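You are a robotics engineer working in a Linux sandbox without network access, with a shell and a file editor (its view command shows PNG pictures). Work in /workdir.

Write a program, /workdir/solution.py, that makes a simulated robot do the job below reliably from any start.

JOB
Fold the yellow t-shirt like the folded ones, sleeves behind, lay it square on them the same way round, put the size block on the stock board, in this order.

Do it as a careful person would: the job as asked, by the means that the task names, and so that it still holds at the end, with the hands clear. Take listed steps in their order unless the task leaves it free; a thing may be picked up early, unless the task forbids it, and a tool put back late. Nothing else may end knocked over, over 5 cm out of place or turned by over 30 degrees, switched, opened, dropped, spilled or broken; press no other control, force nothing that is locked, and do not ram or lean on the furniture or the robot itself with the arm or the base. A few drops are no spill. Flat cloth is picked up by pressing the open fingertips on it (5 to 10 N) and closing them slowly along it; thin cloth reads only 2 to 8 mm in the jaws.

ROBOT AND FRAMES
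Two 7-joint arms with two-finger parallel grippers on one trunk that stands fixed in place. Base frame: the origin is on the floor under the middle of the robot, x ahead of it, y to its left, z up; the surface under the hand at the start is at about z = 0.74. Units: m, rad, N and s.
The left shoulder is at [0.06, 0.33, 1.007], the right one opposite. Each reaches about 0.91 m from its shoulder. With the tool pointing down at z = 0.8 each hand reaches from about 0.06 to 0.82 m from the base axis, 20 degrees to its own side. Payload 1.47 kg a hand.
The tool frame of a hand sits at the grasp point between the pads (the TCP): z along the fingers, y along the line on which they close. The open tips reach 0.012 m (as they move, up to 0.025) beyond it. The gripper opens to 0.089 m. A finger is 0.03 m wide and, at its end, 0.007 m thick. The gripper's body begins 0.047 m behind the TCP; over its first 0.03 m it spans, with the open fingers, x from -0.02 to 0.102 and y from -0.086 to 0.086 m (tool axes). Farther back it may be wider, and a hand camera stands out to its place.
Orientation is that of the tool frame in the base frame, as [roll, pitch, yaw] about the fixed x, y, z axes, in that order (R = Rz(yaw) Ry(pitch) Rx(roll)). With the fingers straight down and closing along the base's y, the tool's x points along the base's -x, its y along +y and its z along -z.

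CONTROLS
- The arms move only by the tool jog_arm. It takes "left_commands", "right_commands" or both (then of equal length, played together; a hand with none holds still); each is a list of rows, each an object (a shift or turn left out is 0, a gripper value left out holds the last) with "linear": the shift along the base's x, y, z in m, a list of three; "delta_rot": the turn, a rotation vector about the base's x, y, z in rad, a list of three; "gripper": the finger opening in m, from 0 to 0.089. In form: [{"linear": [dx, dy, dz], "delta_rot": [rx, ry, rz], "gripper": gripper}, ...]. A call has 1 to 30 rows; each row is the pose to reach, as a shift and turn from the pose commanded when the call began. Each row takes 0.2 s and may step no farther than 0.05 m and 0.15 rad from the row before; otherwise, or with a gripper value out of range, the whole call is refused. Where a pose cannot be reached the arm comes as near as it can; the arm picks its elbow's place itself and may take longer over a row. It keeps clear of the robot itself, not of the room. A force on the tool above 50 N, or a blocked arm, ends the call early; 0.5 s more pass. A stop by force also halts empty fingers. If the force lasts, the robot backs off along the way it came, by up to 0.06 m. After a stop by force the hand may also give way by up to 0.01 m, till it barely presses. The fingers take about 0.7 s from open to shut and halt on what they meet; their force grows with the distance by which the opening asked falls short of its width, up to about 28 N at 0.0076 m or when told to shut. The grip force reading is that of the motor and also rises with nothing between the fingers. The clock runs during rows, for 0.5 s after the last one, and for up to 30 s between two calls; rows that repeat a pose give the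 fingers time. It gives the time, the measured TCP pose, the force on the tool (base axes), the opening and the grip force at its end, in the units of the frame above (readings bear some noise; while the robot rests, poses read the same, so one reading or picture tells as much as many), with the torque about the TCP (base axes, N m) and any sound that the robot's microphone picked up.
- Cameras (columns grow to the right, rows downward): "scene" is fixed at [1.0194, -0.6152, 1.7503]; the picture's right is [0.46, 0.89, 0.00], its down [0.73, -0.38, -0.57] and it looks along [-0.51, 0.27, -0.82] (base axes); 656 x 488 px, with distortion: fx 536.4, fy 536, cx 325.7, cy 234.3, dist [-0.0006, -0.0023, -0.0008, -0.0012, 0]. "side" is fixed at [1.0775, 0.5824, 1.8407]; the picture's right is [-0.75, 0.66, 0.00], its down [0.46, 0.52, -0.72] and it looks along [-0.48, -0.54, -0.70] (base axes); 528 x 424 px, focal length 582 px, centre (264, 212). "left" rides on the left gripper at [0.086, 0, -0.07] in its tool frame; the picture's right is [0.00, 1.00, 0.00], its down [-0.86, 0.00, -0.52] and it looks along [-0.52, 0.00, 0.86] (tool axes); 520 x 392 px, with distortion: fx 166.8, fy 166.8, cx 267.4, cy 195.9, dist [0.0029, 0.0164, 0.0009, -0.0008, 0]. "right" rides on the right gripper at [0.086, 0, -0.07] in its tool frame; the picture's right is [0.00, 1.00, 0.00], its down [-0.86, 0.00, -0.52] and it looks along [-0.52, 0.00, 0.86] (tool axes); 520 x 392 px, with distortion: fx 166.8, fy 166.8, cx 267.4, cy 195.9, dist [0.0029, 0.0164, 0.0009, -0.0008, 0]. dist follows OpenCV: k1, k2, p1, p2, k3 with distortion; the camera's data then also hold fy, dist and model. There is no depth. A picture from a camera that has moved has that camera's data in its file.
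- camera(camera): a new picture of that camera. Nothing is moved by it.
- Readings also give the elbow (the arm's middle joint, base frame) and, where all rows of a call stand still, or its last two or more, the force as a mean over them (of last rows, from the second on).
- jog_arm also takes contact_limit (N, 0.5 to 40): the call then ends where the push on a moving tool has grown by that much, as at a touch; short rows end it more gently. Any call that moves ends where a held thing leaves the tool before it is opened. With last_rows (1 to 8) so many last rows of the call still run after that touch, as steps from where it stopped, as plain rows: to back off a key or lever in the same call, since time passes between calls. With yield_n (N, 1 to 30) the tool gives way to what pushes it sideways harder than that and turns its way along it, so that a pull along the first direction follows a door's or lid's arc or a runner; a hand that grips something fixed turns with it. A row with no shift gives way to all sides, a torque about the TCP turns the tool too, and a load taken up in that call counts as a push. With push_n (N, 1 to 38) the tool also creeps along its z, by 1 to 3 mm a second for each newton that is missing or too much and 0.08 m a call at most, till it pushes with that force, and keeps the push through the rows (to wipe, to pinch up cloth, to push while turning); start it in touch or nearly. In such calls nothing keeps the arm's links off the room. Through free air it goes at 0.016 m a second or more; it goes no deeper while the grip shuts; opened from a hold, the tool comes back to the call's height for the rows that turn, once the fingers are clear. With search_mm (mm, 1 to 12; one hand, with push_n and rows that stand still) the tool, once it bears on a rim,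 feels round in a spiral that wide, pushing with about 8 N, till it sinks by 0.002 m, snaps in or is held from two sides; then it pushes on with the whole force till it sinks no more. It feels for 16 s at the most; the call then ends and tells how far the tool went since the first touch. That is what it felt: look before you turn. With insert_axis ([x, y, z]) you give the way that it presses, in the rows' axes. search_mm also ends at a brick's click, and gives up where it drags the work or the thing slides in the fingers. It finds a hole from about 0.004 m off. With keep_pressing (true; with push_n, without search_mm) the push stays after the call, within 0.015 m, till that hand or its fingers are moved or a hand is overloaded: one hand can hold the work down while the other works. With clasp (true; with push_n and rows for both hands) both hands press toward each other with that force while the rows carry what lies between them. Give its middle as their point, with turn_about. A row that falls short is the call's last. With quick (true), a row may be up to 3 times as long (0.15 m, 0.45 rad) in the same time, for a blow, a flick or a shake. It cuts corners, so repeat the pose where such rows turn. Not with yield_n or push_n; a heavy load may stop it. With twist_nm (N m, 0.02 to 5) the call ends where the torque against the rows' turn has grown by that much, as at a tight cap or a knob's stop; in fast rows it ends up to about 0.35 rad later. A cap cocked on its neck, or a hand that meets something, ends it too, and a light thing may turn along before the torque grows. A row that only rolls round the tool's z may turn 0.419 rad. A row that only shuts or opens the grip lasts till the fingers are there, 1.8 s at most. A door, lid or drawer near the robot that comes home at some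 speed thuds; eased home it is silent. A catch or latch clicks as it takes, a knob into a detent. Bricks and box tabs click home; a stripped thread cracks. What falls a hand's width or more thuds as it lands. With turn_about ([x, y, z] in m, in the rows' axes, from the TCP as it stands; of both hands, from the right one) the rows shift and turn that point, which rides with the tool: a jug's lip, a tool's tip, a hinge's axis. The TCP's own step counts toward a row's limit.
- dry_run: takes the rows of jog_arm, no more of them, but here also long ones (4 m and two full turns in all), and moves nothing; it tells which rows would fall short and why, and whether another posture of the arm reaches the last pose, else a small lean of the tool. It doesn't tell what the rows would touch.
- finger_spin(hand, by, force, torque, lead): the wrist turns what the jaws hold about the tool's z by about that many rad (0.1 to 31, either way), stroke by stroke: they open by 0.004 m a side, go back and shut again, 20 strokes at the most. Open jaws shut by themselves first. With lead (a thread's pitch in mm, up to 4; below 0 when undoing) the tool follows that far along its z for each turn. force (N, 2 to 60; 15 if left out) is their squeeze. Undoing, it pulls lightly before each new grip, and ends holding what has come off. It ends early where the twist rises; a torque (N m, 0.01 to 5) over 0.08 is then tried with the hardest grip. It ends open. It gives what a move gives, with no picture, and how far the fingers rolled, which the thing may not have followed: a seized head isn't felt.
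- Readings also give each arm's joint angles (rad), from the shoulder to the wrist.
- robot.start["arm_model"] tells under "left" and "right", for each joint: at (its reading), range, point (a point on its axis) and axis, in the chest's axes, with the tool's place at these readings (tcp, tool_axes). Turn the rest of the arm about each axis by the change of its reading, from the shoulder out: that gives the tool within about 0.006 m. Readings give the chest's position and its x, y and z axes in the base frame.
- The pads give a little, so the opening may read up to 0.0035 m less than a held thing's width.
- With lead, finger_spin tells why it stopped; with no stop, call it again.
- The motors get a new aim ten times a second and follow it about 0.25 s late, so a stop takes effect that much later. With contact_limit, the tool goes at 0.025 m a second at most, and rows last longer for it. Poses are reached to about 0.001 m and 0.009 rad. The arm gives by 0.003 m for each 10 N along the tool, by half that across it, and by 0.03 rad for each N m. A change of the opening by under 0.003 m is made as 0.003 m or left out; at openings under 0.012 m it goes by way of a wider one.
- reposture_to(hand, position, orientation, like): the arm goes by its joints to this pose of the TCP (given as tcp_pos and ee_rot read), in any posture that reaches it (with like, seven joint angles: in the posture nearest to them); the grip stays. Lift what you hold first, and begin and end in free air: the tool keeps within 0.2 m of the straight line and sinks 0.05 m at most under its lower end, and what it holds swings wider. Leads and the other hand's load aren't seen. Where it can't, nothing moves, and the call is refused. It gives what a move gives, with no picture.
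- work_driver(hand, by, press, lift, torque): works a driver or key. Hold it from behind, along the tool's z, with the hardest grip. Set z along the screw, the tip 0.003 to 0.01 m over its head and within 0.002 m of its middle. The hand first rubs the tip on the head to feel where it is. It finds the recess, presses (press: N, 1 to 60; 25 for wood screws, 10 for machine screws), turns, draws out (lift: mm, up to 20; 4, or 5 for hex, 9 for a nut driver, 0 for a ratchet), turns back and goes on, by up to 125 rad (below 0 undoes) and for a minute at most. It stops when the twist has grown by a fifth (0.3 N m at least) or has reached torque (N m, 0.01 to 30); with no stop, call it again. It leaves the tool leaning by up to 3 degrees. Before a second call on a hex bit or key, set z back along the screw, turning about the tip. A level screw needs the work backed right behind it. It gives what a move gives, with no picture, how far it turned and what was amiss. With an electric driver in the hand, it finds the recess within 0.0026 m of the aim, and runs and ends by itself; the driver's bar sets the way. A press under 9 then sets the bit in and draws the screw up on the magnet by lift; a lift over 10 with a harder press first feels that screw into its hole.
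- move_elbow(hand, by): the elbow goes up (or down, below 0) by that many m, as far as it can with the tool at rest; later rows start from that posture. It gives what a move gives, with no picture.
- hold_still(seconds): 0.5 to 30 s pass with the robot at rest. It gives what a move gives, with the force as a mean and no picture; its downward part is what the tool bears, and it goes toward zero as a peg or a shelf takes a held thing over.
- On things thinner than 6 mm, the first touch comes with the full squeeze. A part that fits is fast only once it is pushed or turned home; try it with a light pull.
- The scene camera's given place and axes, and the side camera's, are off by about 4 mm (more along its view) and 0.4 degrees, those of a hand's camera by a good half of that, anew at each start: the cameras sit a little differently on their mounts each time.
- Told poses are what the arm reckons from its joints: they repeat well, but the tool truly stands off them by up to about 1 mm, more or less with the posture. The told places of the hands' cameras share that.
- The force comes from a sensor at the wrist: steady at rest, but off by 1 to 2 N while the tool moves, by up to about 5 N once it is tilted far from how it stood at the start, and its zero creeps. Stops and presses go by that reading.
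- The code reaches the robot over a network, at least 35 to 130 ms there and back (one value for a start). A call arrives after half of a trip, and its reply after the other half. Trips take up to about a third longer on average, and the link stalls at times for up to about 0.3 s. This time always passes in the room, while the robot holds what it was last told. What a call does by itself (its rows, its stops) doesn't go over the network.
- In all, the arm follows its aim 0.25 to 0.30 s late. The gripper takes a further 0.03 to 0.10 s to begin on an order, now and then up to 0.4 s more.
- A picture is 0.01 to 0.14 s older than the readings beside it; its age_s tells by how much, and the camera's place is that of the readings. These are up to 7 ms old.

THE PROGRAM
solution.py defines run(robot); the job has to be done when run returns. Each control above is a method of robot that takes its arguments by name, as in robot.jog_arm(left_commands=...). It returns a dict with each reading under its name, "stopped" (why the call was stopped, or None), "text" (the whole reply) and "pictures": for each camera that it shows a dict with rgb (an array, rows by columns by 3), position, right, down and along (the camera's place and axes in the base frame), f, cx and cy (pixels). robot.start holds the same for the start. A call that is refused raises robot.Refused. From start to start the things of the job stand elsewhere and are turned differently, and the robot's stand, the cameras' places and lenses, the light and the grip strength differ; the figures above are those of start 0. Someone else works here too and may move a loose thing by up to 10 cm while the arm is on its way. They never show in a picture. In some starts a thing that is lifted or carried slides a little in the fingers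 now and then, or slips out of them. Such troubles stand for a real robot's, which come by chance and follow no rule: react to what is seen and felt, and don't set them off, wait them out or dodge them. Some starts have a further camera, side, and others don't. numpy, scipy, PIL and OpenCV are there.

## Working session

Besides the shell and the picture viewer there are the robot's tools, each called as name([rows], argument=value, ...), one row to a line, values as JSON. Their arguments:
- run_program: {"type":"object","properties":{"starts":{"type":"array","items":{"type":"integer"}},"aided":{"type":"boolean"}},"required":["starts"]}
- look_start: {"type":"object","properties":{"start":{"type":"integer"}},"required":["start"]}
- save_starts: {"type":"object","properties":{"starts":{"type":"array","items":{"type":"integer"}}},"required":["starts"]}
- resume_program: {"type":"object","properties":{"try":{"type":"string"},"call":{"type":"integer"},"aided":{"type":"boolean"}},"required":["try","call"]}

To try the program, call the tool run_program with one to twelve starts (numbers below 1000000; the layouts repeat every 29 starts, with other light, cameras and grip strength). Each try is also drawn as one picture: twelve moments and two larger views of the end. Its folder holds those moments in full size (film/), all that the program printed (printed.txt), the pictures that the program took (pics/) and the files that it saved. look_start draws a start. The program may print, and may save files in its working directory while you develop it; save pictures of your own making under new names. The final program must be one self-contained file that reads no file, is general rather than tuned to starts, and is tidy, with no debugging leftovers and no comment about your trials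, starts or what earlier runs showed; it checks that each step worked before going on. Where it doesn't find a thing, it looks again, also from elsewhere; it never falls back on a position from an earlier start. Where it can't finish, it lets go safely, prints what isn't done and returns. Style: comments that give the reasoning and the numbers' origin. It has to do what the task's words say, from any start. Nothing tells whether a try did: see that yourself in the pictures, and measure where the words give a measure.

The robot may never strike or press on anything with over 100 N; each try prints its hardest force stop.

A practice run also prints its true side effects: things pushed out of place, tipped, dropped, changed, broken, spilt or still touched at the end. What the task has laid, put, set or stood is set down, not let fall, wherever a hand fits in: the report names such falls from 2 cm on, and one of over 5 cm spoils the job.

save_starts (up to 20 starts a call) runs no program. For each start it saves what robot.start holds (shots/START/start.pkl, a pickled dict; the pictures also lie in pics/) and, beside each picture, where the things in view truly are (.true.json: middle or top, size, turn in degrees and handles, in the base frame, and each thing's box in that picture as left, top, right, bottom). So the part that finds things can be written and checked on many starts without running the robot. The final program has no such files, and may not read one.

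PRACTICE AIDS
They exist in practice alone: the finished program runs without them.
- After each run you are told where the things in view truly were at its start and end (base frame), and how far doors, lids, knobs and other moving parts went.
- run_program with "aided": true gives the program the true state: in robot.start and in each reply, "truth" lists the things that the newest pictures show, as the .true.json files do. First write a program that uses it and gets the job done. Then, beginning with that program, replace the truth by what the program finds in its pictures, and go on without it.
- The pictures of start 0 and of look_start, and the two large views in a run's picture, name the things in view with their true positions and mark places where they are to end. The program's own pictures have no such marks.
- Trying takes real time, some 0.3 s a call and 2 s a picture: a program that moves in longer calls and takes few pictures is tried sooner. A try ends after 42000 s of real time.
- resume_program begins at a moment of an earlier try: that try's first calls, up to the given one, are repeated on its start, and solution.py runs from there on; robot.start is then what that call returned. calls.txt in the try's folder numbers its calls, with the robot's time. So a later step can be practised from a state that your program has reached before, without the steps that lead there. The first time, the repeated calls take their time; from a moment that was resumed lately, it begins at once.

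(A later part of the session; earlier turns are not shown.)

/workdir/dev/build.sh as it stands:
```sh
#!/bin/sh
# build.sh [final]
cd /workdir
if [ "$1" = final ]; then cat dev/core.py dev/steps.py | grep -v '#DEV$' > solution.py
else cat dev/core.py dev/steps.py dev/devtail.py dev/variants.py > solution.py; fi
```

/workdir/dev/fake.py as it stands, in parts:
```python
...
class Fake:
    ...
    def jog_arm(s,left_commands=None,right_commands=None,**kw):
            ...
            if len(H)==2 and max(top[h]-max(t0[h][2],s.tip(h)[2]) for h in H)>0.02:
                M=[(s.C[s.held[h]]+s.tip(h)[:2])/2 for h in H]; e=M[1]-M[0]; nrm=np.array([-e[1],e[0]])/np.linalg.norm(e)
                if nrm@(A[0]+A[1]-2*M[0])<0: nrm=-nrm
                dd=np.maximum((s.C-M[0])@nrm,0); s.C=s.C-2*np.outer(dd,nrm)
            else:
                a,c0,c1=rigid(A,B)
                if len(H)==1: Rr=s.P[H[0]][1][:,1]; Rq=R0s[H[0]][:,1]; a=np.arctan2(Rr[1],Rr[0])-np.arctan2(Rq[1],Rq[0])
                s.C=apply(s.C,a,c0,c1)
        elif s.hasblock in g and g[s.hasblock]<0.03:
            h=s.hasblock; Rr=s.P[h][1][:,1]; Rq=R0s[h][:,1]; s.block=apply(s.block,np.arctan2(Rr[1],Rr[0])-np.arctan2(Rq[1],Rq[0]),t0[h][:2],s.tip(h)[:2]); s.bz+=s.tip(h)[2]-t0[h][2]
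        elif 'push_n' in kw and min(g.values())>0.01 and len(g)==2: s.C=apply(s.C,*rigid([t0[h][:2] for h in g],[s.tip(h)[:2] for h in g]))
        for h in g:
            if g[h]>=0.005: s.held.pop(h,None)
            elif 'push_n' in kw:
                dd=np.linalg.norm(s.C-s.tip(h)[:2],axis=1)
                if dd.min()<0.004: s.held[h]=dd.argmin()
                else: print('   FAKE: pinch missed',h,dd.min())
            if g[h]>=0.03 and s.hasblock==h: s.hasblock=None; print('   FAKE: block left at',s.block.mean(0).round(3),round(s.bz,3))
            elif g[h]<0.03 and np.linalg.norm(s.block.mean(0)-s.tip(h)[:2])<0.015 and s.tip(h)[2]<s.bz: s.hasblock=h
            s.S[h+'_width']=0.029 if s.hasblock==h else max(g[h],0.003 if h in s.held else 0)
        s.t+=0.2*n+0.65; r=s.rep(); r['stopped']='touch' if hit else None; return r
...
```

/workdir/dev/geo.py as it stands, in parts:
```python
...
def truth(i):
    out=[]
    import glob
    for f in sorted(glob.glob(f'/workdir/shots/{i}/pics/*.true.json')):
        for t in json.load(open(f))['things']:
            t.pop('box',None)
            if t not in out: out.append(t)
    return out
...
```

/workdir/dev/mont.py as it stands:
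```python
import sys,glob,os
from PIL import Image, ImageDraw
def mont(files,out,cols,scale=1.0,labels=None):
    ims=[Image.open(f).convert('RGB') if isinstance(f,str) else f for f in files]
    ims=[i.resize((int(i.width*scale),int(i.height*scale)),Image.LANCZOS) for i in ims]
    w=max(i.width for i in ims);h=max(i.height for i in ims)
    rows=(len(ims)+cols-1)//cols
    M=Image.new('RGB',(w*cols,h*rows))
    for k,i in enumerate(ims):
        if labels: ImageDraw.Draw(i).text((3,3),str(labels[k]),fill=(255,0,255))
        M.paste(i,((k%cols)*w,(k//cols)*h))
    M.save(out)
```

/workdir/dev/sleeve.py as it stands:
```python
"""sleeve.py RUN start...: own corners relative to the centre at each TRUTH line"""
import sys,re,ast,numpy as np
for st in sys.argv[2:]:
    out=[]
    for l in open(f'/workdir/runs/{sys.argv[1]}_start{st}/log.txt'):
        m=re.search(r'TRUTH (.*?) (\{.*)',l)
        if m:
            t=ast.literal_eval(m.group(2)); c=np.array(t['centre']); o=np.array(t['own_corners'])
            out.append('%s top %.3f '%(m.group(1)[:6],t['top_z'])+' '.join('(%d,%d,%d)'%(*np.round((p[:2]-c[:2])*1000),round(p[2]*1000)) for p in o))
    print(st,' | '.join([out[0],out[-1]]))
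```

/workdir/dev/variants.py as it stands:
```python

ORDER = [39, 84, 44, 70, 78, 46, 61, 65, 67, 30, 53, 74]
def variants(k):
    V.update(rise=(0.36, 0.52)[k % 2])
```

```bash
cd /workdir; python3 dev/fake.py 8 | cut -c1-200; grep -n "spot\|block" /tmp/fake/8/log.txt | cut -c1-200; python3 - <<'E'
import sys; sys.path.insert(0,'/workdir/dev')
from geo import *
for k in (8,21):
    print([ {a:b for a,b in t.items() if a in('name','centre','size','yaw')} for t in truth(k) if 'block' in t['name'] or 'bin' in t['name']])
E
ls -d runs/*_start8 runs/*_start37 runs/*_start66 runs/*_start21 runs/*_start50 runs/*_start79 2>/dev/null
```

```text
== start 8
   FAKE: reposture right [-0.29  0.    0.    1.9   0.    1.2   2.62] [-0.29 -0.15 -0.    2.23  0.    1.07  2.62] 0.0
   FAKE: block left at [0.521 0.153] 0.762
   FAKE: block left at [0.521 0.153] 0.762
   FAKE: block left at [0.521 0.153] 0.762
   FAKE: block left at [0.521 0.153] 0.762
   FAKE: block left at [0.521 0.153] 0.762
   FAKE: block left at [0.521 0.153] 0.762
Not done: put the size block on the board (the size block does not get to the board).
   bin {}
   sim time 221 calls 149 cloth-pile [-0.    -0.003]
31:[44 63s] strip spot -0.130
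33:[50 74s] strip spot -0.130
52:[86 145s] spot [0.452,-0.667] 0.040
53:[90 150s] block [0.521,0.153,0.74] [53.349,32.495] 62.447 [-0.016,-0.019]
54:[95 157s] block gripped l [0.33,0.363,0.96] F[0, 0, 0] w0.0200 r [0.521,0.153,0.749] F[0, 0, 0] w0.0290
55:[100 162s] block [0.521,0.153,0.74] [53.349,32.495] 62.447 [-0.016,-0.019]
56:[105 168s] block gripped l [0.33,0.363,0.96] F[0, 0, 0] w0.0200 r [0.521,0.153,0.749] F[0, 0, 0] w0.0290
57:[110 174s] block [0.521,0.153,0.74] [53.349,32.495] 62.447 [-0.016,-0.019]
58:[115 180s] block gripped l [0.33,0.363,0.96] F[0, 0, 0] w0.0200 r [0.521,0.153,0.749] F[0, 0, 0] w0.0290
59:[120 186s] block [0.521,0.153,0.74] [53.349,32.495] 62.447 [-0.016,-0.019]
60:[125 192s] block gripped l [0.33,0.363,0.96] F[0, 0, 0] w0.0200 r [0.521,0.153,0.749] F[0, 0, 0] w0.0290
61:[130 197s] block [0.521,0.153,0.74] [53.349,32.495] 62.447 [-0.016,-0.019]
62:[135 204s] block gripped l [0.33,0.363,0.96] F[0, 0, 0] w0.0200 r [0.521,0.153,0.749] F[0, 0, 0] w0.0290
63:[140 209s] block [0.521,0.153,0.74] [53.349,32.495] 62.447 [-0.016,-0.019]
64:[145 216s] block gripped l [0.33,0.363,0.96] F[0, 0, 0] w0.0200 r [0.521,0.153,0.749] F[0, 0, 0] w0.0290
70:    ("put the size block on the board", lambda: block.put_on_board(shirt.pile, shirt.edge))]
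73:    raise GiveUp("the size block does not get to the board")
74:sol.GiveUp: the size block does not get to the board
[{'name': 'size block', 'centre': [0.521, 0.153, 0.751], 'size': [0.05, 0.03, 0.022], 'yaw': -118.0}, {'name': 'plywood shirt bin', 'centre': [0.711, 0.14, 0.765], 'size': [0.236, 0.25, 0.05], 'yaw': -87.0}]
[{'name': 'size block', 'centre': [0.565, 0.21, 0.751], 'size': [0.05, 0.03, 0.022], 'yaw': -82.0}, {'name': 'plywood shirt bin', 'centre': [0.731, 0.154, 0.765], 'size': [0.236, 0.25, 0.05], 'yaw': -89.0}]
runs/008_start21
runs/009_start50
```

```bash
cd /workdir; python3 - <<'E'
s=open('dev/fake.py').read()
s=s.replace("s.S[h+'_width']=0.029 if s.hasblock==h","s.S[h+'_width']=float(np.ptp(s.block@s.P[h][1][:2,1])) if s.hasblock==h")
s=s.replace("elif s.hasblock in g and g[s.hasblock]<0.03:","elif s.hasblock in g and g[s.hasblock]<s.S[s.hasblock+'_width']+0.001:")
s=s.replace("if g[h]>=0.03 and s.hasblock==h:","if s.hasblock==h and g[h]>=s.S[h+'_width']+0.001:")
open('dev/fake.py','w').write(s)
E
python3 dev/fake.py 8 21 3 | cut -c1-300; sed -i 's/^ORDER = .*/ORDER = [39, 84, 70, 78, 61, 44, 37, 50, 33, 43, 53, 56]/' dev/variants.py; sh dev/build.sh; cp dev/steps.py dev/steps_013.py
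```

```text
== start 8
   FAKE: reposture right [-0.29  0.    0.    1.9   0.    1.2   2.62] [-0.29 -0.15 -0.    2.23  0.    1.07  2.62] 0.0
   FAKE: block left at [ 0.453 -0.667] 0.76
   bin {}
   sim time 171 calls 103 cloth-pile [-0.    -0.003]
== start 21
   FAKE: reposture right [-0.38  0.    0.    1.9   0.    1.2   2.62] [-0.38 -0.15 -0.    2.23 -0.    1.07  2.62] 0.0
   FAKE: block left at [ 0.505 -0.629] 0.76
   bin {(15, 'left'): 0.019, (53, 'left'): 0.019, (64, 'left'): 0.019, (65, 'left'): 0.019, (93, 'right'): 0.018, (94, 'right'): 0.018}
   sim time 172 calls 103 cloth-pile [-0.    -0.003]
== start 3
   FAKE: reposture right [-0.42  0.    0.    1.9   0.    1.2   2.62] [-0.42 -0.15  0.    2.23  0.    1.07  2.62] 0.0
   FAKE: block left at [ 0.454 -0.663] 0.76
   bin {}
   sim time 171 calls 103 cloth-pile [-0.    -0.003]
```

run_program(starts=[39,84,70,78,61,44,37,50,33,43,53,56], aided=true)

```text
start 39: the program ran to its end; ended at 211 s after 119 calls; force stops 0; side effects: none; picture: runs/013_start39/film.png
truly, at the start (base frame, m): yellow t-shirt middle [0.582, -0.354, 0.742], its own corners (two of the hem, then the upper outer ends) [[0.382, -0.558, 0.742], [0.325, -0.23, 0.742], [0.652, -0.086, 0.743], [0.738, -0.583, 0.742]], the middle of its top edge [0.781, -0.319, 0.742], 100% lying open; size block middle [0.441, 0.012, 0.751], turned -83.0 degrees; stock board top [0.526, -0.807, 0.745], turned -84.0 degrees; plywood shirt bin middle [0.708, 0.049, 0.765], turned -88.0 degrees
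truly, at the end (base frame, m): yellow t-shirt middle [0.549, -0.803, 0.798], its own corners (two of the hem, then the upper outer ends) [[0.646, -0.761, 0.797], [0.654, -0.812, 0.8], [0.562, -0.745, 0.797], [0.575, -0.845, 0.801]], the middle of its top edge [0.65, -0.788, 0.799], 26% lying open; size block middle [0.403, -0.823, 0.756], turned -173.0 degrees; stock board top [0.526, -0.807, 0.745], turned -84.0 degrees
solution.py:1009: RuntimeWarning: Mean of empty slice.
  LOG("off", off, len(top.patch.holes), len(pile.patch.holes), apart(top.patch.holes.mean(0), pile.patch.holes.mean(0)))  #DEV
  ret = um.true_divide(
Not done well: the shirt does not lie the same way round as the pile.

start 84: the program ran to its end; ended at 123 s after 72 calls; force stops 0; side effects: none; picture: runs/013_start84/film.png
truly, at the start (base frame, m): yellow t-shirt middle [0.619, -0.355, 0.742], its own corners (two of the hem, then the upper outer ends) [[0.838, -0.172, 0.742], [0.863, -0.504, 0.742], [0.524, -0.616, 0.743], [0.485, -0.112, 0.742]], the middle of its top edge [0.417, -0.371, 0.742], 100% lying open; size block middle [0.509, 0.042, 0.751], turned -86.0 degrees; stock board top [0.58, -0.765, 0.745], turned -90.0 degrees; stock board middle [0.58, -0.765, 0.742], turned -90.0 degrees; folded yellow t-shirt middle [0.616, -0.763, 0.776], turned -89.0 degrees; folded yellow t-shirt middle [0.623, -0.768, 0.755], turned -91.0 degrees; plywood shirt bin middle [0.73, 0.015, 0.765], turned -100.0 degrees
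truly, at the end (base frame, m): yellow t-shirt middle [0.541, -0.27, 0.75], its own corners (two of the hem, then the upper outer ends) [[0.735, -0.182, 0.758], [0.753, -0.231, 0.755], [0.435, -0.263, 0.766], [0.471, -0.333, 0.777]], the middle of its top edge [0.391, -0.302, 0.753], 45% lying open; size block middle [0.509, 0.042, 0.751], turned -86.0 degrees; stock board top [0.58, -0.765, 0.745], turned -90.0 degrees
Not done: fold the shirt, lay it on the pile, put the size block on the board (the strip does not turn on the table).

start 70: the program ran to its end; ended at 214 s after 128 calls; force stops 0; side effects: none; picture: runs/013_start70/film.png
truly, at the start (base frame, m): yellow t-shirt middle [0.669, -0.256, 0.742], its own corners (two of the hem, then the upper outer ends) [[0.877, -0.061, 0.742], [0.921, -0.391, 0.742], [0.588, -0.521, 0.743], [0.523, -0.02, 0.742]], the middle of its top edge [0.468, -0.282, 0.742], 100% lying open; size block middle [0.526, 0.132, 0.751], turned -96.0 degrees; stock board top [0.63, -0.665, 0.745], turned -90.0 degrees; folded yellow t-shirt middle [0.666, -0.663, 0.776], turned -89.0 degrees; stock board middle [0.63, -0.665, 0.742], turned -90.0 degrees; folded yellow t-shirt middle [0.673, -0.668, 0.755], turned -91.0 degrees; plywood shirt bin middle [0.773, 0.104, 0.765], turned -76.0 degrees
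truly, at the end (base frame, m): yellow t-shirt middle [0.654, -0.667, 0.797], its own corners (two of the hem, then the upper outer ends) [[0.747, -0.627, 0.797], [0.752, -0.695, 0.796], [0.679, -0.623, 0.796], [0.686, -0.709, 0.8]], the middle of its top edge [0.761, -0.65, 0.792], 28% lying open; size block middle [0.509, -0.681, 0.756], turned -178.0 degrees

start 78: the program ran to its end; ended at 189 s after 105 calls; force stops 0; side effects: none; picture: runs/013_start78/film.png
truly, at the start (base frame, m): yellow t-shirt middle [0.619, -0.305, 0.742], its own corners (two of the hem, then the upper outer ends) [[0.845, -0.13, 0.742], [0.857, -0.463, 0.742], [0.514, -0.562, 0.743], [0.495, -0.057, 0.742]], the middle of its top edge [0.417, -0.313, 0.742], 100% lying open; size block middle [0.479, 0.069, 0.751], turned -111.0 degrees; stock board top [0.581, -0.732, 0.745], turned -99.0 degrees; plywood shirt bin middle [0.767, 0.075, 0.765], turned -98.0 degrees
truly, at the end (base frame, m): yellow t-shirt middle [0.607, -0.735, 0.797], its own corners (two of the hem, then the upper outer ends) [[0.705, -0.725, 0.796], [0.693, -0.785, 0.799], [0.648, -0.704, 0.796], [0.625, -0.781, 0.8]], the middle of its top edge [0.712, -0.746, 0.793], 28% lying open; size block middle [0.459, -0.724, 0.756], turned 172.0 degrees

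start 61: the program ran to its end; ended at 184 s after 103 calls; force stops 0; side effects: none; picture: runs/013_start61/film.png
truly, at the start (base frame, m): yellow t-shirt middle [0.632, -0.255, 0.742], its own corners (two of the hem, then the upper outer ends) [[0.397, -0.418, 0.742], [0.403, -0.085, 0.742], [0.751, -0.005, 0.743], [0.743, -0.509, 0.742]], the middle of its top edge [0.834, -0.258, 0.742], 100% lying open; size block middle [0.517, 0.131, 0.751], turned -114.0 degrees; stock board top [0.58, -0.665, 0.745], turned -90.0 degrees; folded yellow t-shirt middle [0.616, -0.663, 0.776], turned -89.0 degrees; stock board middle [0.58, -0.665, 0.742], turned -90.0 degrees; folded yellow t-shirt middle [0.623, -0.668, 0.755], turned -91.0 degrees; plywood shirt bin middle [0.752, 0.141, 0.765], turned -97.0 degrees
truly, at the end (base frame, m): yellow t-shirt middle [0.607, -0.663, 0.797], its own corners (two of the hem, then the upper outer ends) [[0.705, -0.635, 0.796], [0.709, -0.704, 0.797], [0.626, -0.615, 0.796], [0.632, -0.693, 0.796]], the middle of its top edge [0.713, -0.671, 0.795], 28% lying open; size block middle [0.456, -0.669, 0.756], turned -89.0 degrees; stock board top [0.58, -0.665, 0.745], turned -90.0 degrees

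start 44: the program ran to its end; ended at 189 s after 103 calls; force stops 0; side effects: none; picture: runs/013_start44/film.png
truly, at the start (base frame, m): yellow t-shirt middle [0.582, -0.354, 0.742], its own corners (two of the hem, then the upper outer ends) [[0.389, -0.564, 0.742], [0.321, -0.238, 0.742], [0.643, -0.083, 0.743], [0.746, -0.578, 0.742]], the middle of its top edge [0.78, -0.313, 0.742], 100% lying open; size block middle [0.433, 0.05, 0.751], turned -86.0 degrees; stock board top [0.526, -0.784, 0.745], turned -85.0 degrees; plywood shirt bin middle [0.68, 0.055, 0.765], turned -90.0 degrees; folded yellow t-shirt middle [0.562, -0.779, 0.776], turned -85.0 degrees; stock board middle [0.526, -0.784, 0.742], turned -85.0 degrees; folded yellow t-shirt middle [0.572, -0.779, 0.755], turned -86.0 degrees
truly, at the end (base frame, m): yellow t-shirt middle [0.555, -0.78, 0.799], its own corners (two of the hem, then the upper outer ends) [[0.639, -0.741, 0.801], [0.657, -0.793, 0.801], [0.549, -0.798, 0.792], [0.593, -0.813, 0.803]], the middle of its top edge [0.661, -0.773, 0.796], 26% lying open; size block middle [0.404, -0.795, 0.756], turned -174.0 degrees

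start 37: the program ran to its end; ended at 189 s after 103 calls; force stops 0; side effects: none; picture: runs/013_start37/film.png
truly, at the start (base frame, m): yellow t-shirt middle [0.632, -0.256, 0.742], its own corners (two of the hem, then the upper outer ends) [[0.384, -0.397, 0.742], [0.419, -0.066, 0.742], [0.772, -0.017, 0.743], [0.72, -0.519, 0.742]], the middle of its top edge [0.833, -0.277, 0.742], 100% lying open; size block middle [0.521, 0.153, 0.751], turned -118.0 degrees; stock board top [0.58, -0.665, 0.745], turned -90.0 degrees; folded yellow t-shirt middle [0.616, -0.663, 0.776], turned -89.0 degrees; stock board middle [0.58, -0.665, 0.742], turned -90.0 degrees; folded yellow t-shirt middle [0.623, -0.668, 0.755], turned -91.0 degrees
truly, at the end (base frame, m): yellow t-shirt middle [0.604, -0.663, 0.798], its own corners (two of the hem, then the upper outer ends) [[0.709, -0.634, 0.804], [0.714, -0.696, 0.793], [0.613, -0.61, 0.799], [0.621, -0.709, 0.803]], the middle of its top edge [0.707, -0.654, 0.801], 27% lying open; size block middle [0.459, -0.666, 0.756], turned -178.0 degrees; stock board top [0.58, -0.665, 0.745], turned -90.0 degrees
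solution.py:1009: RuntimeWarning: Mean of empty slice.
  LOG("off", off, len(top.patch.holes), len(pile.patch.holes), apart(top.patch.holes.mean(0), pile.patch.holes.mean(0)))  #DEV
  ret = um.true_divide(
Not done well: the shirt does not lie the same way round as the pile.

start 50: the program ran to its end; ended at 194 s after 105 calls; force stops 0; side effects: none; picture: runs/013_start50/film.png
truly, at the start (base frame, m): yellow t-shirt middle [0.669, -0.206, 0.742], its own corners (two of the hem, then the upper outer ends) [[0.868, -0.001, 0.742], [0.927, -0.329, 0.742], [0.601, -0.475, 0.743], [0.512, 0.022, 0.742]], the middle of its top edge [0.47, -0.242, 0.742], 100% lying open; size block middle [0.565, 0.21, 0.751], turned -82.0 degrees; stock board top [0.63, -0.615, 0.745], turned -90.0 degrees; folded yellow t-shirt middle [0.666, -0.613, 0.776], turned -89.0 degrees; stock board middle [0.63, -0.615, 0.742], turned -90.0 degrees; folded yellow t-shirt middle [0.673, -0.618, 0.755], turned -91.0 degrees; plywood shirt bin middle [0.731, 0.154, 0.765], turned -89.0 degrees
truly, at the end (base frame, m): yellow t-shirt middle [0.66, -0.611, 0.797], its own corners (two of the hem, then the upper outer ends) [[0.753, -0.577, 0.796], [0.756, -0.63, 0.797], [0.669, -0.569, 0.795], [0.688, -0.646, 0.801]], the middle of its top edge [0.768, -0.609, 0.796], 27% lying open; size block middle [0.507, -0.619, 0.756], turned -89.0 degrees; stock board top [0.63, -0.615, 0.745], turned -90.0 degrees

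start 33: the program ran to its end; ended at 190 s after 105 calls; force stops 0; side effects: none; picture: runs/013_start33/film.png
truly, at the start (base frame, m): yellow t-shirt middle [0.619, -0.256, 0.742], its own corners (two of the hem, then the upper outer ends) [[0.829, -0.062, 0.742], [0.869, -0.393, 0.742], [0.536, -0.52, 0.743], [0.475, -0.019, 0.742]], the middle of its top edge [0.418, -0.28, 0.742], 100% lying open; size block middle [0.49, 0.128, 0.751], turned -97.0 degrees; stock board top [0.578, -0.7, 0.745], turned -96.0 degrees; folded yellow t-shirt middle [0.614, -0.702, 0.776], turned -95.0 degrees; stock board middle [0.578, -0.7, 0.742], turned -96.0 degrees; folded yellow t-shirt middle [0.62, -0.711, 0.755], turned -96.0 degrees
truly, at the end (base frame, m): yellow t-shirt middle [0.598, -0.702, 0.797], its own corners (two of the hem, then the upper outer ends) [[0.712, -0.664, 0.798], [0.698, -0.739, 0.798], [0.623, -0.657, 0.796], [0.615, -0.745, 0.802]], the middle of its top edge [0.695, -0.699, 0.8], 27% lying open; size block middle [0.455, -0.697, 0.756], turned 175.0 degrees; stock board top [0.578, -0.701, 0.745], turned -96.0 degrees
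solution.py:1009: RuntimeWarning: Mean of empty slice.
  LOG("off", off, len(top.patch.holes), len(pile.patch.holes), apart(top.patch.holes.mean(0), pile.patch.holes.mean(0)))  #DEV
  ret = um.true_divide(
Not done well: the shirt does not lie the same way round as the pile.

start 43: the program ran to its end; ended at 210 s after 121 calls; force stops 0; side effects: none; picture: runs/013_start43/film.png
truly, at the start (base frame, m): yellow t-shirt middle [0.632, -0.254, 0.742], its own corners (two of the hem, then the upper outer ends) [[0.431, -0.457, 0.742], [0.375, -0.129, 0.742], [0.702, 0.014, 0.743], [0.788, -0.483, 0.742]], the middle of its top edge [0.831, -0.22, 0.742], 100% lying open; size block middle [0.489, 0.122, 0.751], turned -112.0 degrees; stock board top [0.578, -0.662, 0.745], turned -88.0 degrees; plywood shirt bin middle [0.73, 0.155, 0.765], turned -90.0 degrees; folded yellow t-shirt middle [0.613, -0.659, 0.776], turned -88.0 degrees; stock board middle [0.578, -0.662, 0.742], turned -88.0 degrees; folded yellow t-shirt middle [0.623, -0.662, 0.755], turned -89.0 degrees
truly, at the end (base frame, m): yellow t-shirt middle [0.599, -0.661, 0.795], its own corners (two of the hem, then the upper outer ends) [[0.687, -0.565, 0.784], [0.694, -0.69, 0.798], [0.638, -0.618, 0.792], [0.637, -0.671, 0.797]], the middle of its top edge [0.704, -0.651, 0.788], 30% lying open; size block middle [0.448, -0.668, 0.756], turned -87.0 degrees; stock board top [0.578, -0.662, 0.745], turned -88.0 degrees

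start 53: the program ran to its end; ended at 188 s after 103 calls; force stops 0; side effects: none; picture: runs/013_start53/film.png
truly, at the start (base frame, m): yellow t-shirt middle [0.632, -0.256, 0.742], its own corners (two of the hem, then the upper outer ends) [[0.38, -0.389, 0.742], [0.425, -0.06, 0.742], [0.78, -0.021, 0.743], [0.711, -0.522, 0.742]], the middle of its top edge [0.832, -0.283, 0.742], 100% lying open; size block middle [0.503, 0.124, 0.751], turned -81.0 degrees; stock board top [0.576, -0.7, 0.745], turned -87.0 degrees; folded yellow t-shirt middle [0.612, -0.696, 0.776], turned -87.0 degrees; stock board middle [0.576, -0.7, 0.742], turned -87.0 degrees; folded yellow t-shirt middle [0.622, -0.698, 0.755], turned -88.0 degrees; plywood shirt bin middle [0.803, 0.124, 0.765], turned -91.0 degrees
truly, at the end (base frame, m): yellow t-shirt middle [0.603, -0.699, 0.798], its own corners (two of the hem, then the upper outer ends) [[0.698, -0.669, 0.803], [0.707, -0.716, 0.795], [0.619, -0.647, 0.796], [0.631, -0.742, 0.802]], the middle of its top edge [0.706, -0.689, 0.797], 26% lying open; size block middle [0.454, -0.707, 0.756], turned -176.0 degrees; stock board top [0.576, -0.7, 0.745], turned -87.0 degrees

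start 56: the program ran to its end; ended at 198 s after 105 calls; force stops 0; side effects: none; picture: runs/013_start56/film.png
truly, at the start (base frame, m): yellow t-shirt middle [0.669, -0.255, 0.742], its own corners (two of the hem, then the upper outer ends) [[0.904, -0.092, 0.742], [0.898, -0.425, 0.742], [0.55, -0.505, 0.743], [0.559, -0.001, 0.742]], the middle of its top edge [0.467, -0.252, 0.742], 100% lying open; size block middle [0.544, 0.118, 0.751], turned -62.0 degrees; stock board top [0.626, -0.668, 0.745], turned -87.0 degrees
truly, at the end (base frame, m): yellow t-shirt middle [0.652, -0.668, 0.797], its own corners (two of the hem, then the upper outer ends) [[0.738, -0.635, 0.798], [0.739, -0.694, 0.795], [0.68, -0.619, 0.797], [0.68, -0.709, 0.8]], the middle of its top edge [0.765, -0.665, 0.788], 28% lying open; size block middle [0.506, -0.679, 0.756], turned -176.0 degrees; stock board top [0.626, -0.668, 0.745], turned -87.0 degrees
```

```bash
cd /workdir; S="39 84 70 78 61 44 37 50 33 43 53 56"; python3 dev/sleeve.py 013 39 70 78 61 44 37 50 33 43 53 56;  for s in 84 39 70 43; do echo "== $s"; grep -v "match\|TRUTH\|truth\|hover\|REPOST\|  File\|^    " runs/013_start$s/log.txt | sed -n '5,200p' | cut -c1-190 | grep -v "ON PILE\|block\|spot \[\|off \|end real\|\] pile"; done; K=-1 python3 dev/onpile.py 013 39 70 78 61 44 37 50 33 43 53 56
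```

```text
39 bundle top 0.779 (100,19,750) (100,-22,754) (18,56,749) (16,-41,754) | end top 0.817 (97,42,797) (105,-9,800) (13,58,797) (26,-42,801)
70 bundle top 0.776 (97,22,751) (93,-34,749) (30,42,751) (25,-44,755) | end top 0.818 (93,40,797) (98,-28,796) (25,44,796) (32,-42,800)
78 bundle top 0.777 (94,21,750) (92,-31,754) (35,38,750) (24,-39,760) | end top 0.817 (98,10,796) (86,-50,799) (41,31,796) (18,-46,800)
61 bundle top 0.777 (98,23,750) (103,-40,752) (19,47,749) (24,-28,749) | end top 0.816 (98,28,796) (102,-41,797) (19,48,796) (25,-30,796)
44 bundle top 0.790 (90,21,755) (97,-24,756) (-10,-18,745) (31,-38,756) | end top 0.821 (84,39,801) (102,-13,801) (-6,-18,792) (38,-33,803)
37 bundle top 0.790 (105,15,757) (107,-37,757) (13,48,752) (12,-44,756) | end top 0.817 (105,29,804) (110,-33,793) (9,53,799) (17,-46,803)
50 bundle top 0.784 (96,25,750) (96,-23,755) (10,43,750) (24,-33,755) | end top 0.821 (93,34,796) (96,-19,797) (9,42,795) (28,-35,801)
33 bundle top 0.777 (107,33,751) (102,-29,755) (22,46,750) (16,-38,755) | end top 0.819 (114,38,798) (100,-37,798) (25,45,796) (17,-43,802)
43 bundle top 0.796 (97,59,751) (91,-35,755) (45,41,748) (32,-20,754) | end top 0.820 (88,96,784) (95,-29,798) (39,43,792) (38,-10,797)
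53 bundle top 0.778 (98,20,757) (103,-23,751) (21,52,750) (22,-44,754) | end top 0.818 (95,30,803) (104,-17,795) (16,52,796) (28,-43,802)
56 bundle top 0.776 (87,28,752) (86,-24,748) (29,48,752) (26,-41,753) | end top 0.817 (86,33,798) (87,-26,795) (28,49,797) (28,-41,800)
== 84
[11 14s] stroke 1 [265.0,45.0] 0.790
[17 26s] stroke 1 [225.0,35.0] 0.741
[28 44s] pinched l [0.491,-0.19,0.742] F[-1, 0, 6] w0.0040 r [0.389,-0.492,0.742] F[-1, 0, 4] w0.0025
[31 50s] folded over l [0.442,-0.183,0.756] F[-1, 0, 0] w0.0040 r [0.497,-0.497,0.755] F[0, 0, 1] w0.0025
[36 59s] near crease [0.089,0.105] [0.096,0.095,0.096,0.1,0.099,0.097,0.098,0.099,0.099,0.098,0.099,0.099]
[41 66s] pinched l [0.621,-0.189,0.747] F[0, 0, 5] w0.0032 r [0.71,-0.502,0.742] F[2, 0, 5] w0.0025
[42 69s] folded over l [0.52,-0.184,0.751] F[0, 0, 1] w0.0032 r [0.455,-0.496,0.751] F[0, 0, 1] w0.0025
[45 73s] folded F(0.480,-0.387,268.7) F(0.483,-0.384,270.3) 0.440 [0.188,0.19,0.192,0.192,0.192,0.192,0.192,0.194,0.194,0.192,0.192,0.192]
[45 73s] strip spot -0.130
[48 81s] ASTRAY left [0.622,-0.26,0.776] [0.615,-0.253,0.791] []
[51 85s] folded F(0.565,-0.395,225.0) F(0.497,-0.392,256.7) 0.426 [0.193,0.192,0.193,0.193,0.194,0.194,0.193,0.193,0.192,0.188,0.183,0.177]
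[51 85s] strip spot -0.130
[54 92s] ASTRAY left [0.62,-0.261,0.776] [0.617,-0.256,0.786] []
[57 96s] folded F(0.565,-0.395,225.0) F(0.503,-0.395,250.3) 0.428 [0.19,0.191,0.191,0.193,0.193,0.193,0.193,0.192,0.19,0.186,0.18,0.174]
[57 96s] strip spot -0.130
[63 108s] folded F(0.565,-0.395,225.0) F(0.512,-0.394,244.8) 0.431 [0.185,0.187,0.187,0.189,0.191,0.191,0.192,0.191,0.19,0.186,0.18,0.174]
[63 108s] strip spot -0.080
[69 118s] folded F(0.595,-0.265,180.0) F(0.555,-0.270,197.8) 0.421 [0.186,0.187,0.186,0.186,0.189,0.191,0.191,0.191,0.188,0.181,0.173,0.155]
[69 118s] Traceback (most recent call last):
<run_path>.GiveUp: the strip does not turn on the table

== 39
[12 16s] stroke -1 [240.0,55.0] 0.361
[18 29s] stroke -1 [195.0,45.0] 0.444
[29 46s] pinched l [0.434,-0.204,0.742] F[-2, 0, 7] w0.0032 r [0.348,-0.511,0.742] F[-2, 0, 7] w0.0029
[32 51s] folded over l [0.432,-0.188,0.755] F[-1, 0, 0] w0.0032 r [0.502,-0.5,0.755] F[0, 0, 0] w0.0029
[35 55s] near crease [0.088,0.104] [0.103,0.103,0.112,0.114,0.114,0.112,0.107,0.105,0.105,0.106,0.108,0.108]
[40 63s] pinched l [0.607,-0.19,0.747] F[1, 0, 5] w0.0036 r [0.708,-0.496,0.742] F[1, 0, 4] w0.0032
[41 66s] folded over l [0.498,-0.183,0.749] F[0, -1, 2] w0.0036 r [0.445,-0.496,0.75] F[0, 0, 1] w0.0032
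[44 70s] folded F(0.476,-0.387,-89.5) F(0.464,-0.382,-85.7) 0.443 [0.184,0.191,0.196,0.197,0.197,0.194,0.193,0.196,0.195,0.194,0.192,0.194]
[44 70s] strip spot -0.130
[50 83s] folded F(0.514,-0.387,225.0) F(0.515,-0.391,225.8) 0.440 [0.174,0.17,0.171,0.176,0.177,0.18,0.18,0.183,0.183,0.184,0.186,0.186]
[50 83s] strip spot -0.130
[56 95s] folded F(0.544,-0.257,180.0) F(0.544,-0.264,180.2) 0.436 [0.174,0.174,0.174,0.174,0.176,0.178,0.178,0.178,0.178,0.18,0.18,0.182]
[59 98s] shoulders {'left': '[0.204,-0.09]', 'right': '[0.21,0.088]'} {'left': '[0.197,-0.086]', 'right': '[0.206,0.085]'}
[61 103s] pinched l [0.386,-0.197,0.745] F[-1, -1, 4] w0.0061 r [0.375,-0.33,0.745] F[-1, 0, 5] w0.0079
[63 105s] hem -0.085 0.009 0.202 -0.000 {'left': '[0.16,-0.066]', 'right': '[0.169,0.067]'}
[64 109s] folded over l [0.59,-0.206,0.766] F[0, -1, 1] w0.0058 r [0.596,-0.342,0.765] F[-1, 2, 1] w0.0047
[67 114s] folded F(0.544,-0.264,180.2) F(0.549,-0.275,181.5) 0.222 [0.174,0.176,0.174,0.174,0.174,0.174,0.174,0.176,0.178,0.18,0.18,0.18]
[72 122s] BUNDLE F(0.548,-0.274,1.0) 0.206 [0.183,0.181,0.18,0.18,0.179,0.178,0.177,0.174,0.173,0.172,0.175,0.176]
[75 128s] pinched l [0.329,0.364,0.96] F[0, 0, 0] w0.0194 r [0.55,-0.333,0.747] F[0, -2, 6] w0.0068
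[77 135s] laid l [0.329,0.364,0.959] F[0, 0, 0] w0.0194 r [0.565,-0.863,0.801] F[0, 0, 1] w0.0068
[110 196s] STOP stopped in row 6 (right hand): the force on the tool changed by as much as was asked; the commanded pose now l
== 70
[12 16s] stroke 1 [245.0,45.0] 0.198
[18 26s] stroke 1 [225.0,45.0] 0.000
[29 42s] pinched l [0.55,-0.094,0.742] F[-2, 0, 7] w0.0031 r [0.454,-0.399,0.742] F[-2, 0, 6] w0.0040
[32 48s] folded over l [0.479,-0.09,0.755] F[0, 0, 0] w0.0031 r [0.537,-0.403,0.755] F[1, -1, 0] w0.0040
[37 57s] near crease [0.088,0.104] [0.087,0.09,0.092,0.094,0.094,0.093,0.095,0.095,0.095,0.094,0.094,0.094]
[42 64s] pinched l [0.656,-0.089,0.745] F[2, 0, 5] w0.0028 r [0.747,-0.406,0.742] F[1, 0, 4] w0.0019
[43 67s] folded over l [0.555,-0.09,0.75] F[0, 0, 1] w0.0028 r [0.498,-0.4,0.75] F[-1, 0, 0] w0.0019
[46 71s] folded F(0.516,-0.293,269.5) F(0.522,-0.290,270.7) 0.450 [0.182,0.186,0.188,0.19,0.19,0.19,0.188,0.192,0.19,0.192,0.192,0.192]
[46 71s] strip spot -0.130
[52 81s] folded F(0.618,-0.283,225.0) F(0.609,-0.280,229.2) 0.446 [0.178,0.179,0.183,0.185,0.187,0.188,0.19,0.192,0.193,0.193,0.192,0.192]
[52 81s] strip spot -0.110
[58 94s] folded F(0.648,-0.153,180.0) F(0.651,-0.155,180.6) 0.443 [0.184,0.184,0.186,0.19,0.19,0.19,0.188,0.19,0.19,0.188,0.188,0.19]
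[61 97s] shoulders {'left': '[0.2,-0.092]', 'right': '[0.196,0.089]'} {'left': '[0.208,-0.088]', 'right': '[0.198,0.091]'}
[63 101s] pinched l [0.479,-0.09,0.745] F[-1, -1, 5] w0.0081 r [0.49,-0.228,0.745] F[-1, 0, 4] w0.0059
[65 104s] hem 0.013 0.008 0.203 0.002 {'left': '[0.171,-0.067]', 'right': '[0.161,0.071]'}
[66 108s] folded over l [0.606,-0.089,0.764] F[0, -2, 0] w0.0043 r [0.598,-0.231,0.764] F[0, 1, 0] w0.0056
[69 112s] folded F(0.651,-0.155,180.6) F(0.552,-0.162,179.0) 0.222 [0.182,0.184,0.184,0.184,0.186,0.188,0.188,0.188,0.188,0.188,0.188,0.19]
[74 119s] BUNDLE F(0.557,-0.155,-1.2) 0.214 [0.189,0.186,0.182,0.183,0.184,0.184,0.182,0.183,0.183,0.18,0.181,0.183]
[77 125s] pinched l [0.33,0.364,0.96] F[0, 0, 0] w0.0195 r [0.557,-0.213,0.745] F[-1, -2, 5] w0.0081
[79 132s] laid l [0.33,0.363,0.96] F[0, 0, 0] w0.0195 r [0.671,-0.726,0.802] F[-1, 0, 1] w0.0077
[108 184s] STOP stopped in row 12 (right hand): the held thing left the tool; the commanded pose is now the measured one
[122 206s] STOP stopped in row 5 (right hand): the force on the tool changed by as much as was asked; the commanded pose now l
== 43
[12 17s] stroke -1 [225.0,45.0] 0.000
[18 28s] stroke -1 [205.0,45.0] 0.198
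[24 40s] stroke -1 [205.0,45.0] 0.198
[30 51s] stroke -1 [205.0,45.0] 0.198
[41 68s] pinched l [0.468,-0.14,0.742] F[-1, 0, 6] w0.0037 r [0.417,-0.379,0.742] F[-2, 1, 7] w0.0020
[44 74s] folded over l [0.414,-0.088,0.755] F[1, -1, -2] w0.0037 r [0.528,-0.385,0.755] F[0, 0, -1] w0.0020
[47 77s] near crease [0.09,0.106] [0.093,0.098,0.097,0.097,0.098,0.1,0.103,0.104,0.111,0.117,0.118,0.121]
[52 84s] pinched l [0.599,-0.059,0.742] F[1, 0, 5] w0.0037 r [0.74,-0.348,0.742] F[2, 1, 5] w0.0027
[53 88s] folded over l [0.503,-0.074,0.748] F[-2, 0, 3] w0.0037 r [0.485,-0.395,0.751] F[1, 1, 0] w0.0031
[56 91s] folded F(0.500,-0.283,-79.7) F(0.489,-0.270,-81.4) 0.438 [0.181,0.185,0.186,0.184,0.186,0.187,0.192,0.193,0.197,0.203,0.208,0.212]
[56 91s] strip spot -0.130
[62 103s] folded F(0.567,-0.291,225.0) F(0.565,-0.290,226.2) 0.436 [0.168,0.167,0.173,0.177,0.179,0.183,0.187,0.188,0.194,0.199,0.204,0.208]
[62 103s] strip spot -0.130
[68 114s] folded F(0.597,-0.161,180.0) F(0.595,-0.168,180.9) 0.432 [0.174,0.172,0.174,0.176,0.18,0.18,0.182,0.184,0.19,0.196,0.2,0.204]
[71 117s] shoulders {'left': '[0.176,-0.101]', 'right': '[0.196,0.102]'} {'left': '[0.18,-0.099]', 'right': '[0.199,0.101]'}
[73 121s] pinched l [0.459,-0.088,0.746] F[-2, 0, 4] w0.0075 r [0.432,-0.245,0.745] F[-1, 1, 4] w0.0071
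[75 123s] hem -0.020 -0.015 0.190 0.001 {'left': '[0.145,-0.077]', 'right': '[0.163,0.081]'}
[76 127s] folded over l [0.581,-0.074,0.766] F[0, -1, 1] w0.0068 r [0.589,-0.237,0.765] F[0, 1, 1] w0.0068
[79 132s] folded F(0.595,-0.168,180.9) F(0.530,-0.145,175.9) 0.209 [0.19,0.197,0.199,0.199,0.202,0.21,0.215,0.219,0.219,0.219,0.213,0.211]
[84 139s] BUNDLE F(0.541,-0.147,-3.0) 0.218 [0.217,0.219,0.22,0.224,0.223,0.218,0.21,0.203,0.2,0.203,0.205,0.204]
[87 145s] pinched l [0.329,0.363,0.96] F[0, 0, 0] w0.0197 r [0.54,-0.222,0.746] F[0, -1, 6] w0.0071
[89 151s] laid l [0.329,0.363,0.96] F[0, 0, 0] w0.0197 r [0.617,-0.736,0.802] F[0, 1, 1] w0.0068
[115 200s] STOP stopped in row 5 (right hand): the force on the tool changed by as much as was asked; the commanded pose now l
```

View /workdir/dev/m2.png

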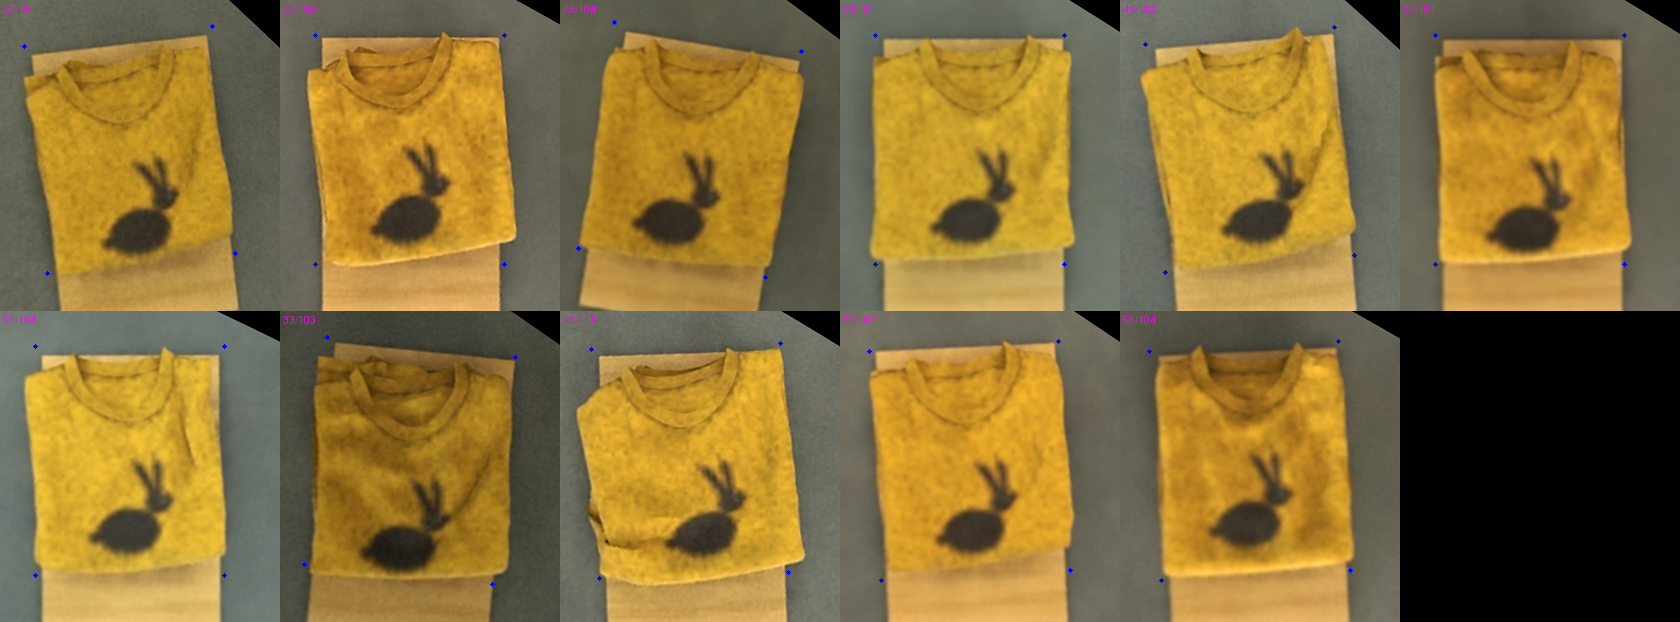

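```bash
cd /workdir; sed -n '/^4[4-9] /p;/^5[0-5] /p;/^6[0-6] /p' runs/013_start84/joints.txt | cut -c1-170; sed -n '46,49p' runs/013_start84/calls.txt | cut -c1-300; ls runs/013_start84 runs/013_start84/film | head -30; grep "match" runs/013_start43/log.txt | head -5; cat dev/sv.py | head -20; python3 dev/sv.py 013 scene 1,3,4,5,6,8,9 43 61
```

```text
44 l [0.361,-0.183,0.92] y88 [1.2, 0.4, -0.2, 1.5, 0.1, 1.2, -0.6] r [0.361,-0.496,0.919] y87 [-0.7, -0.4, 0.1, 2.5, 0.1, 1.0, 1.0]
46 l [0.437,-0.255,0.794] y151 [1.5, 0.8, -0.5, 1.7, 0.1, 0.3, 0.6] r [0.544,-0.548,0.788] y175 [-0.5, 0.4, 0.1, 2.0, -0.1, 0.8, -0.3]
47 l [0.439,-0.254,0.756] y152 [1.5, 0.8, -0.5, 1.7, 0.1, 0.2, 0.6] r [0.544,-0.548,0.748] y175 [-0.5, 0.5, 0.1, 2.0, -0.1, 0.7, -0.3]
48 l [0.618,-0.264,0.77] y106 [0.6, 1.2, 0.3, 0.9, -0.0, 0.6, -0.6] r [0.494,-0.554,0.745] y130 [-0.4, 0.4, -0.0, 2.2, 0.0, 0.6, 0.4]
49 l [0.619,-0.265,0.799] y106 [0.6, 1.2, 0.3, 0.9, -0.0, 0.7, -0.6] r [0.492,-0.554,0.772] y130 [-0.4, 0.3, -0.0, 2.2, 0.0, 0.6, 0.4]
50 l [0.359,-0.259,0.921] y106 [1.0, 0.7, 0.2, 1.1, -0.1, 1.3, -0.1] r [0.36,-0.558,0.919] y130 [-0.5, -0.3, -0.1, 2.4, -0.1, 1.0, 0.3]
52 l [0.483,-0.255,0.794] y145 [1.1, 0.7, -0.1, 1.6, -0.3, 0.4, 0.6] r [0.518,-0.566,0.788] y167 [-0.4, 0.4, -0.1, 2.0, 0.0, 0.7, -0.3]
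53 l [0.483,-0.256,0.755] y146 [1.1, 0.8, -0.1, 1.6, -0.3, 0.3, 0.7] r [0.517,-0.565,0.749] y167 [-0.4, 0.4, -0.1, 2.1, 0.1, 0.6, -0.3]
54 l [0.622,-0.266,0.764] y114 [0.6, 1.2, 0.4, 0.8, -0.2, 0.6, -0.3] r [0.493,-0.555,0.746] y136 [-0.3, 0.4, -0.2, 2.2, 0.1, 0.6, 0.2]
55 l [0.622,-0.266,0.793] y114 [0.6, 1.2, 0.4, 0.9, -0.2, 0.7, -0.3] r [0.491,-0.554,0.773] y136 [-0.3, 0.3, -0.2, 2.2, 0.1, 0.7, 0.2]
60 l [0.623,-0.268,0.76] y117 [0.6, 1.3, 0.4, 0.8, -0.3, 0.7, -0.2] r [0.492,-0.554,0.745] y138 [-0.2, 0.4, -0.3, 2.2, 0.2, 0.6, 0.1]
61 l [0.623,-0.268,0.791] y117 [0.6, 1.2, 0.4, 0.8, -0.3, 0.7, -0.2] r [0.491,-0.553,0.773] y138 [-0.2, 0.3, -0.3, 2.2, 0.2, 0.7, 0.1]
62 l [0.359,-0.26,0.92] y117 [0.9, 0.8, 0.4, 1.1, -0.3, 1.4, 0.2] r [0.36,-0.561,0.921] y138 [-0.2, -0.3, -0.4, 2.4, -0.1, 1.0, 0.2]
64 l [0.506,-0.302,0.794] y165 [1.1, 1.0, -0.1, 1.2, -0.7, 0.6, 1.3] r [0.497,-0.569,0.787] y192 [-0.1, 0.3, -0.4, 2.1, 0.2, 0.7, -0.8]
65 l [0.504,-0.304,0.758] y165 [1.1, 1.0, -0.1, 1.2, -0.7, 0.6, 1.3] r [0.497,-0.568,0.748] y192 [-0.2, 0.4, -0.3, 2.1, 0.2, 0.6, -0.9]
66 l [0.673,-0.219,0.758] y100 [0.3, 1.4, 0.9, 0.7, -0.5, 0.7, -0.7] r [0.432,-0.326,0.743] y127 [0.4, 0.1, -0.4, 2.6, 0.1, 0.4, 0.9]
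46 76.3 s jog_arm
47 77.4 s jog_arm
48 80.8 s jog_arm
49 82.7 s jog_arm
runs/013_start84:
calls.txt
film
film.png
joints.txt
log.txt
pics
printed.txt
solution.py

runs/013_start84/film:
00_0s.png
01_2s.png
02_18s.png
03_26s.png
04_42s.png
05_52s.png
06_66s.png
07_73s.png
08_92s.png
09_104s.png
10_119s.png
11_123s.png
[18 28s]    match F(0.632,-0.296,-39.2) 701 [0.001,0.003,0.005]
[24 40s]    match F(0.591,-0.286,-74.6) 684 [0.008,0.03,0.055]
[30 51s]    match F(0.596,-0.285,-77.1) 689 [0.004,0.039,0.049]
[36 61s]    match F(0.615,-0.275,-83.5) 688 [0.008,0.053,0.058]
[38 64s]    match F(0.623,-0.327,-83.5) 137 [0.001,0.002,0.003]
"""sv.py RUN cam idx[,idx..] start... : the idx-th pictures of a camera as top views -> dev/m2.png. env BOX RES Z COLS RAW"""
import sys,glob,os; sys.path.insert(0,'/workdir/dev')
from mont import mont
from geo import *
from PIL import Image
run,cam,idx=sys.argv[1:4]; idx=[int(k) for k in idx.split(',')]
box=eval(os.environ.get('BOX','(0.26,0.86,-0.33,0.30)')); res=float(os.environ.get('RES',0.0016)); z=float(os.environ.get('Z',0.745))
ims=[];labs=[]
for st in sys.argv[4:]:
    d=f'/workdir/runs/{run}_start{st}'; fs=sorted(glob.glob(f'{d}/pics/*_{cam}.png'))
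    T=truth(int(st)%29); y0=[t for t in T if t['name']=='yellow t-shirt'][0]['centre'][1]; x0=0
    if os.environ.get('PILE'): b=[t for t in T if t['name']=='stock board'][0]; x0,y0=b.get('top',b.get('centre'))[:2]; x0+=0.036
    for k in idx:
        if k>=len(fs): ims.append(Image.new('RGB',(10,10))); labs.append(''); continue
        c=loadpic(fs[k])
        if os.environ.get('RAW'):
            im=Image.fromarray(c['rgb']); cr=eval(os.environ['RAW']); im=im.crop(cr[:4]); im=im.resize((int(im.width*cr[4]),int(im.height*cr[4])),Image.LANCZOS)
        else:
            B=(box[0]+x0,box[1]+x0,box[2]+y0,box[3]+y0); a=ortho(c,z,*B,res).copy()
            for x in np.arange(0.2,1.05,0.1):
```

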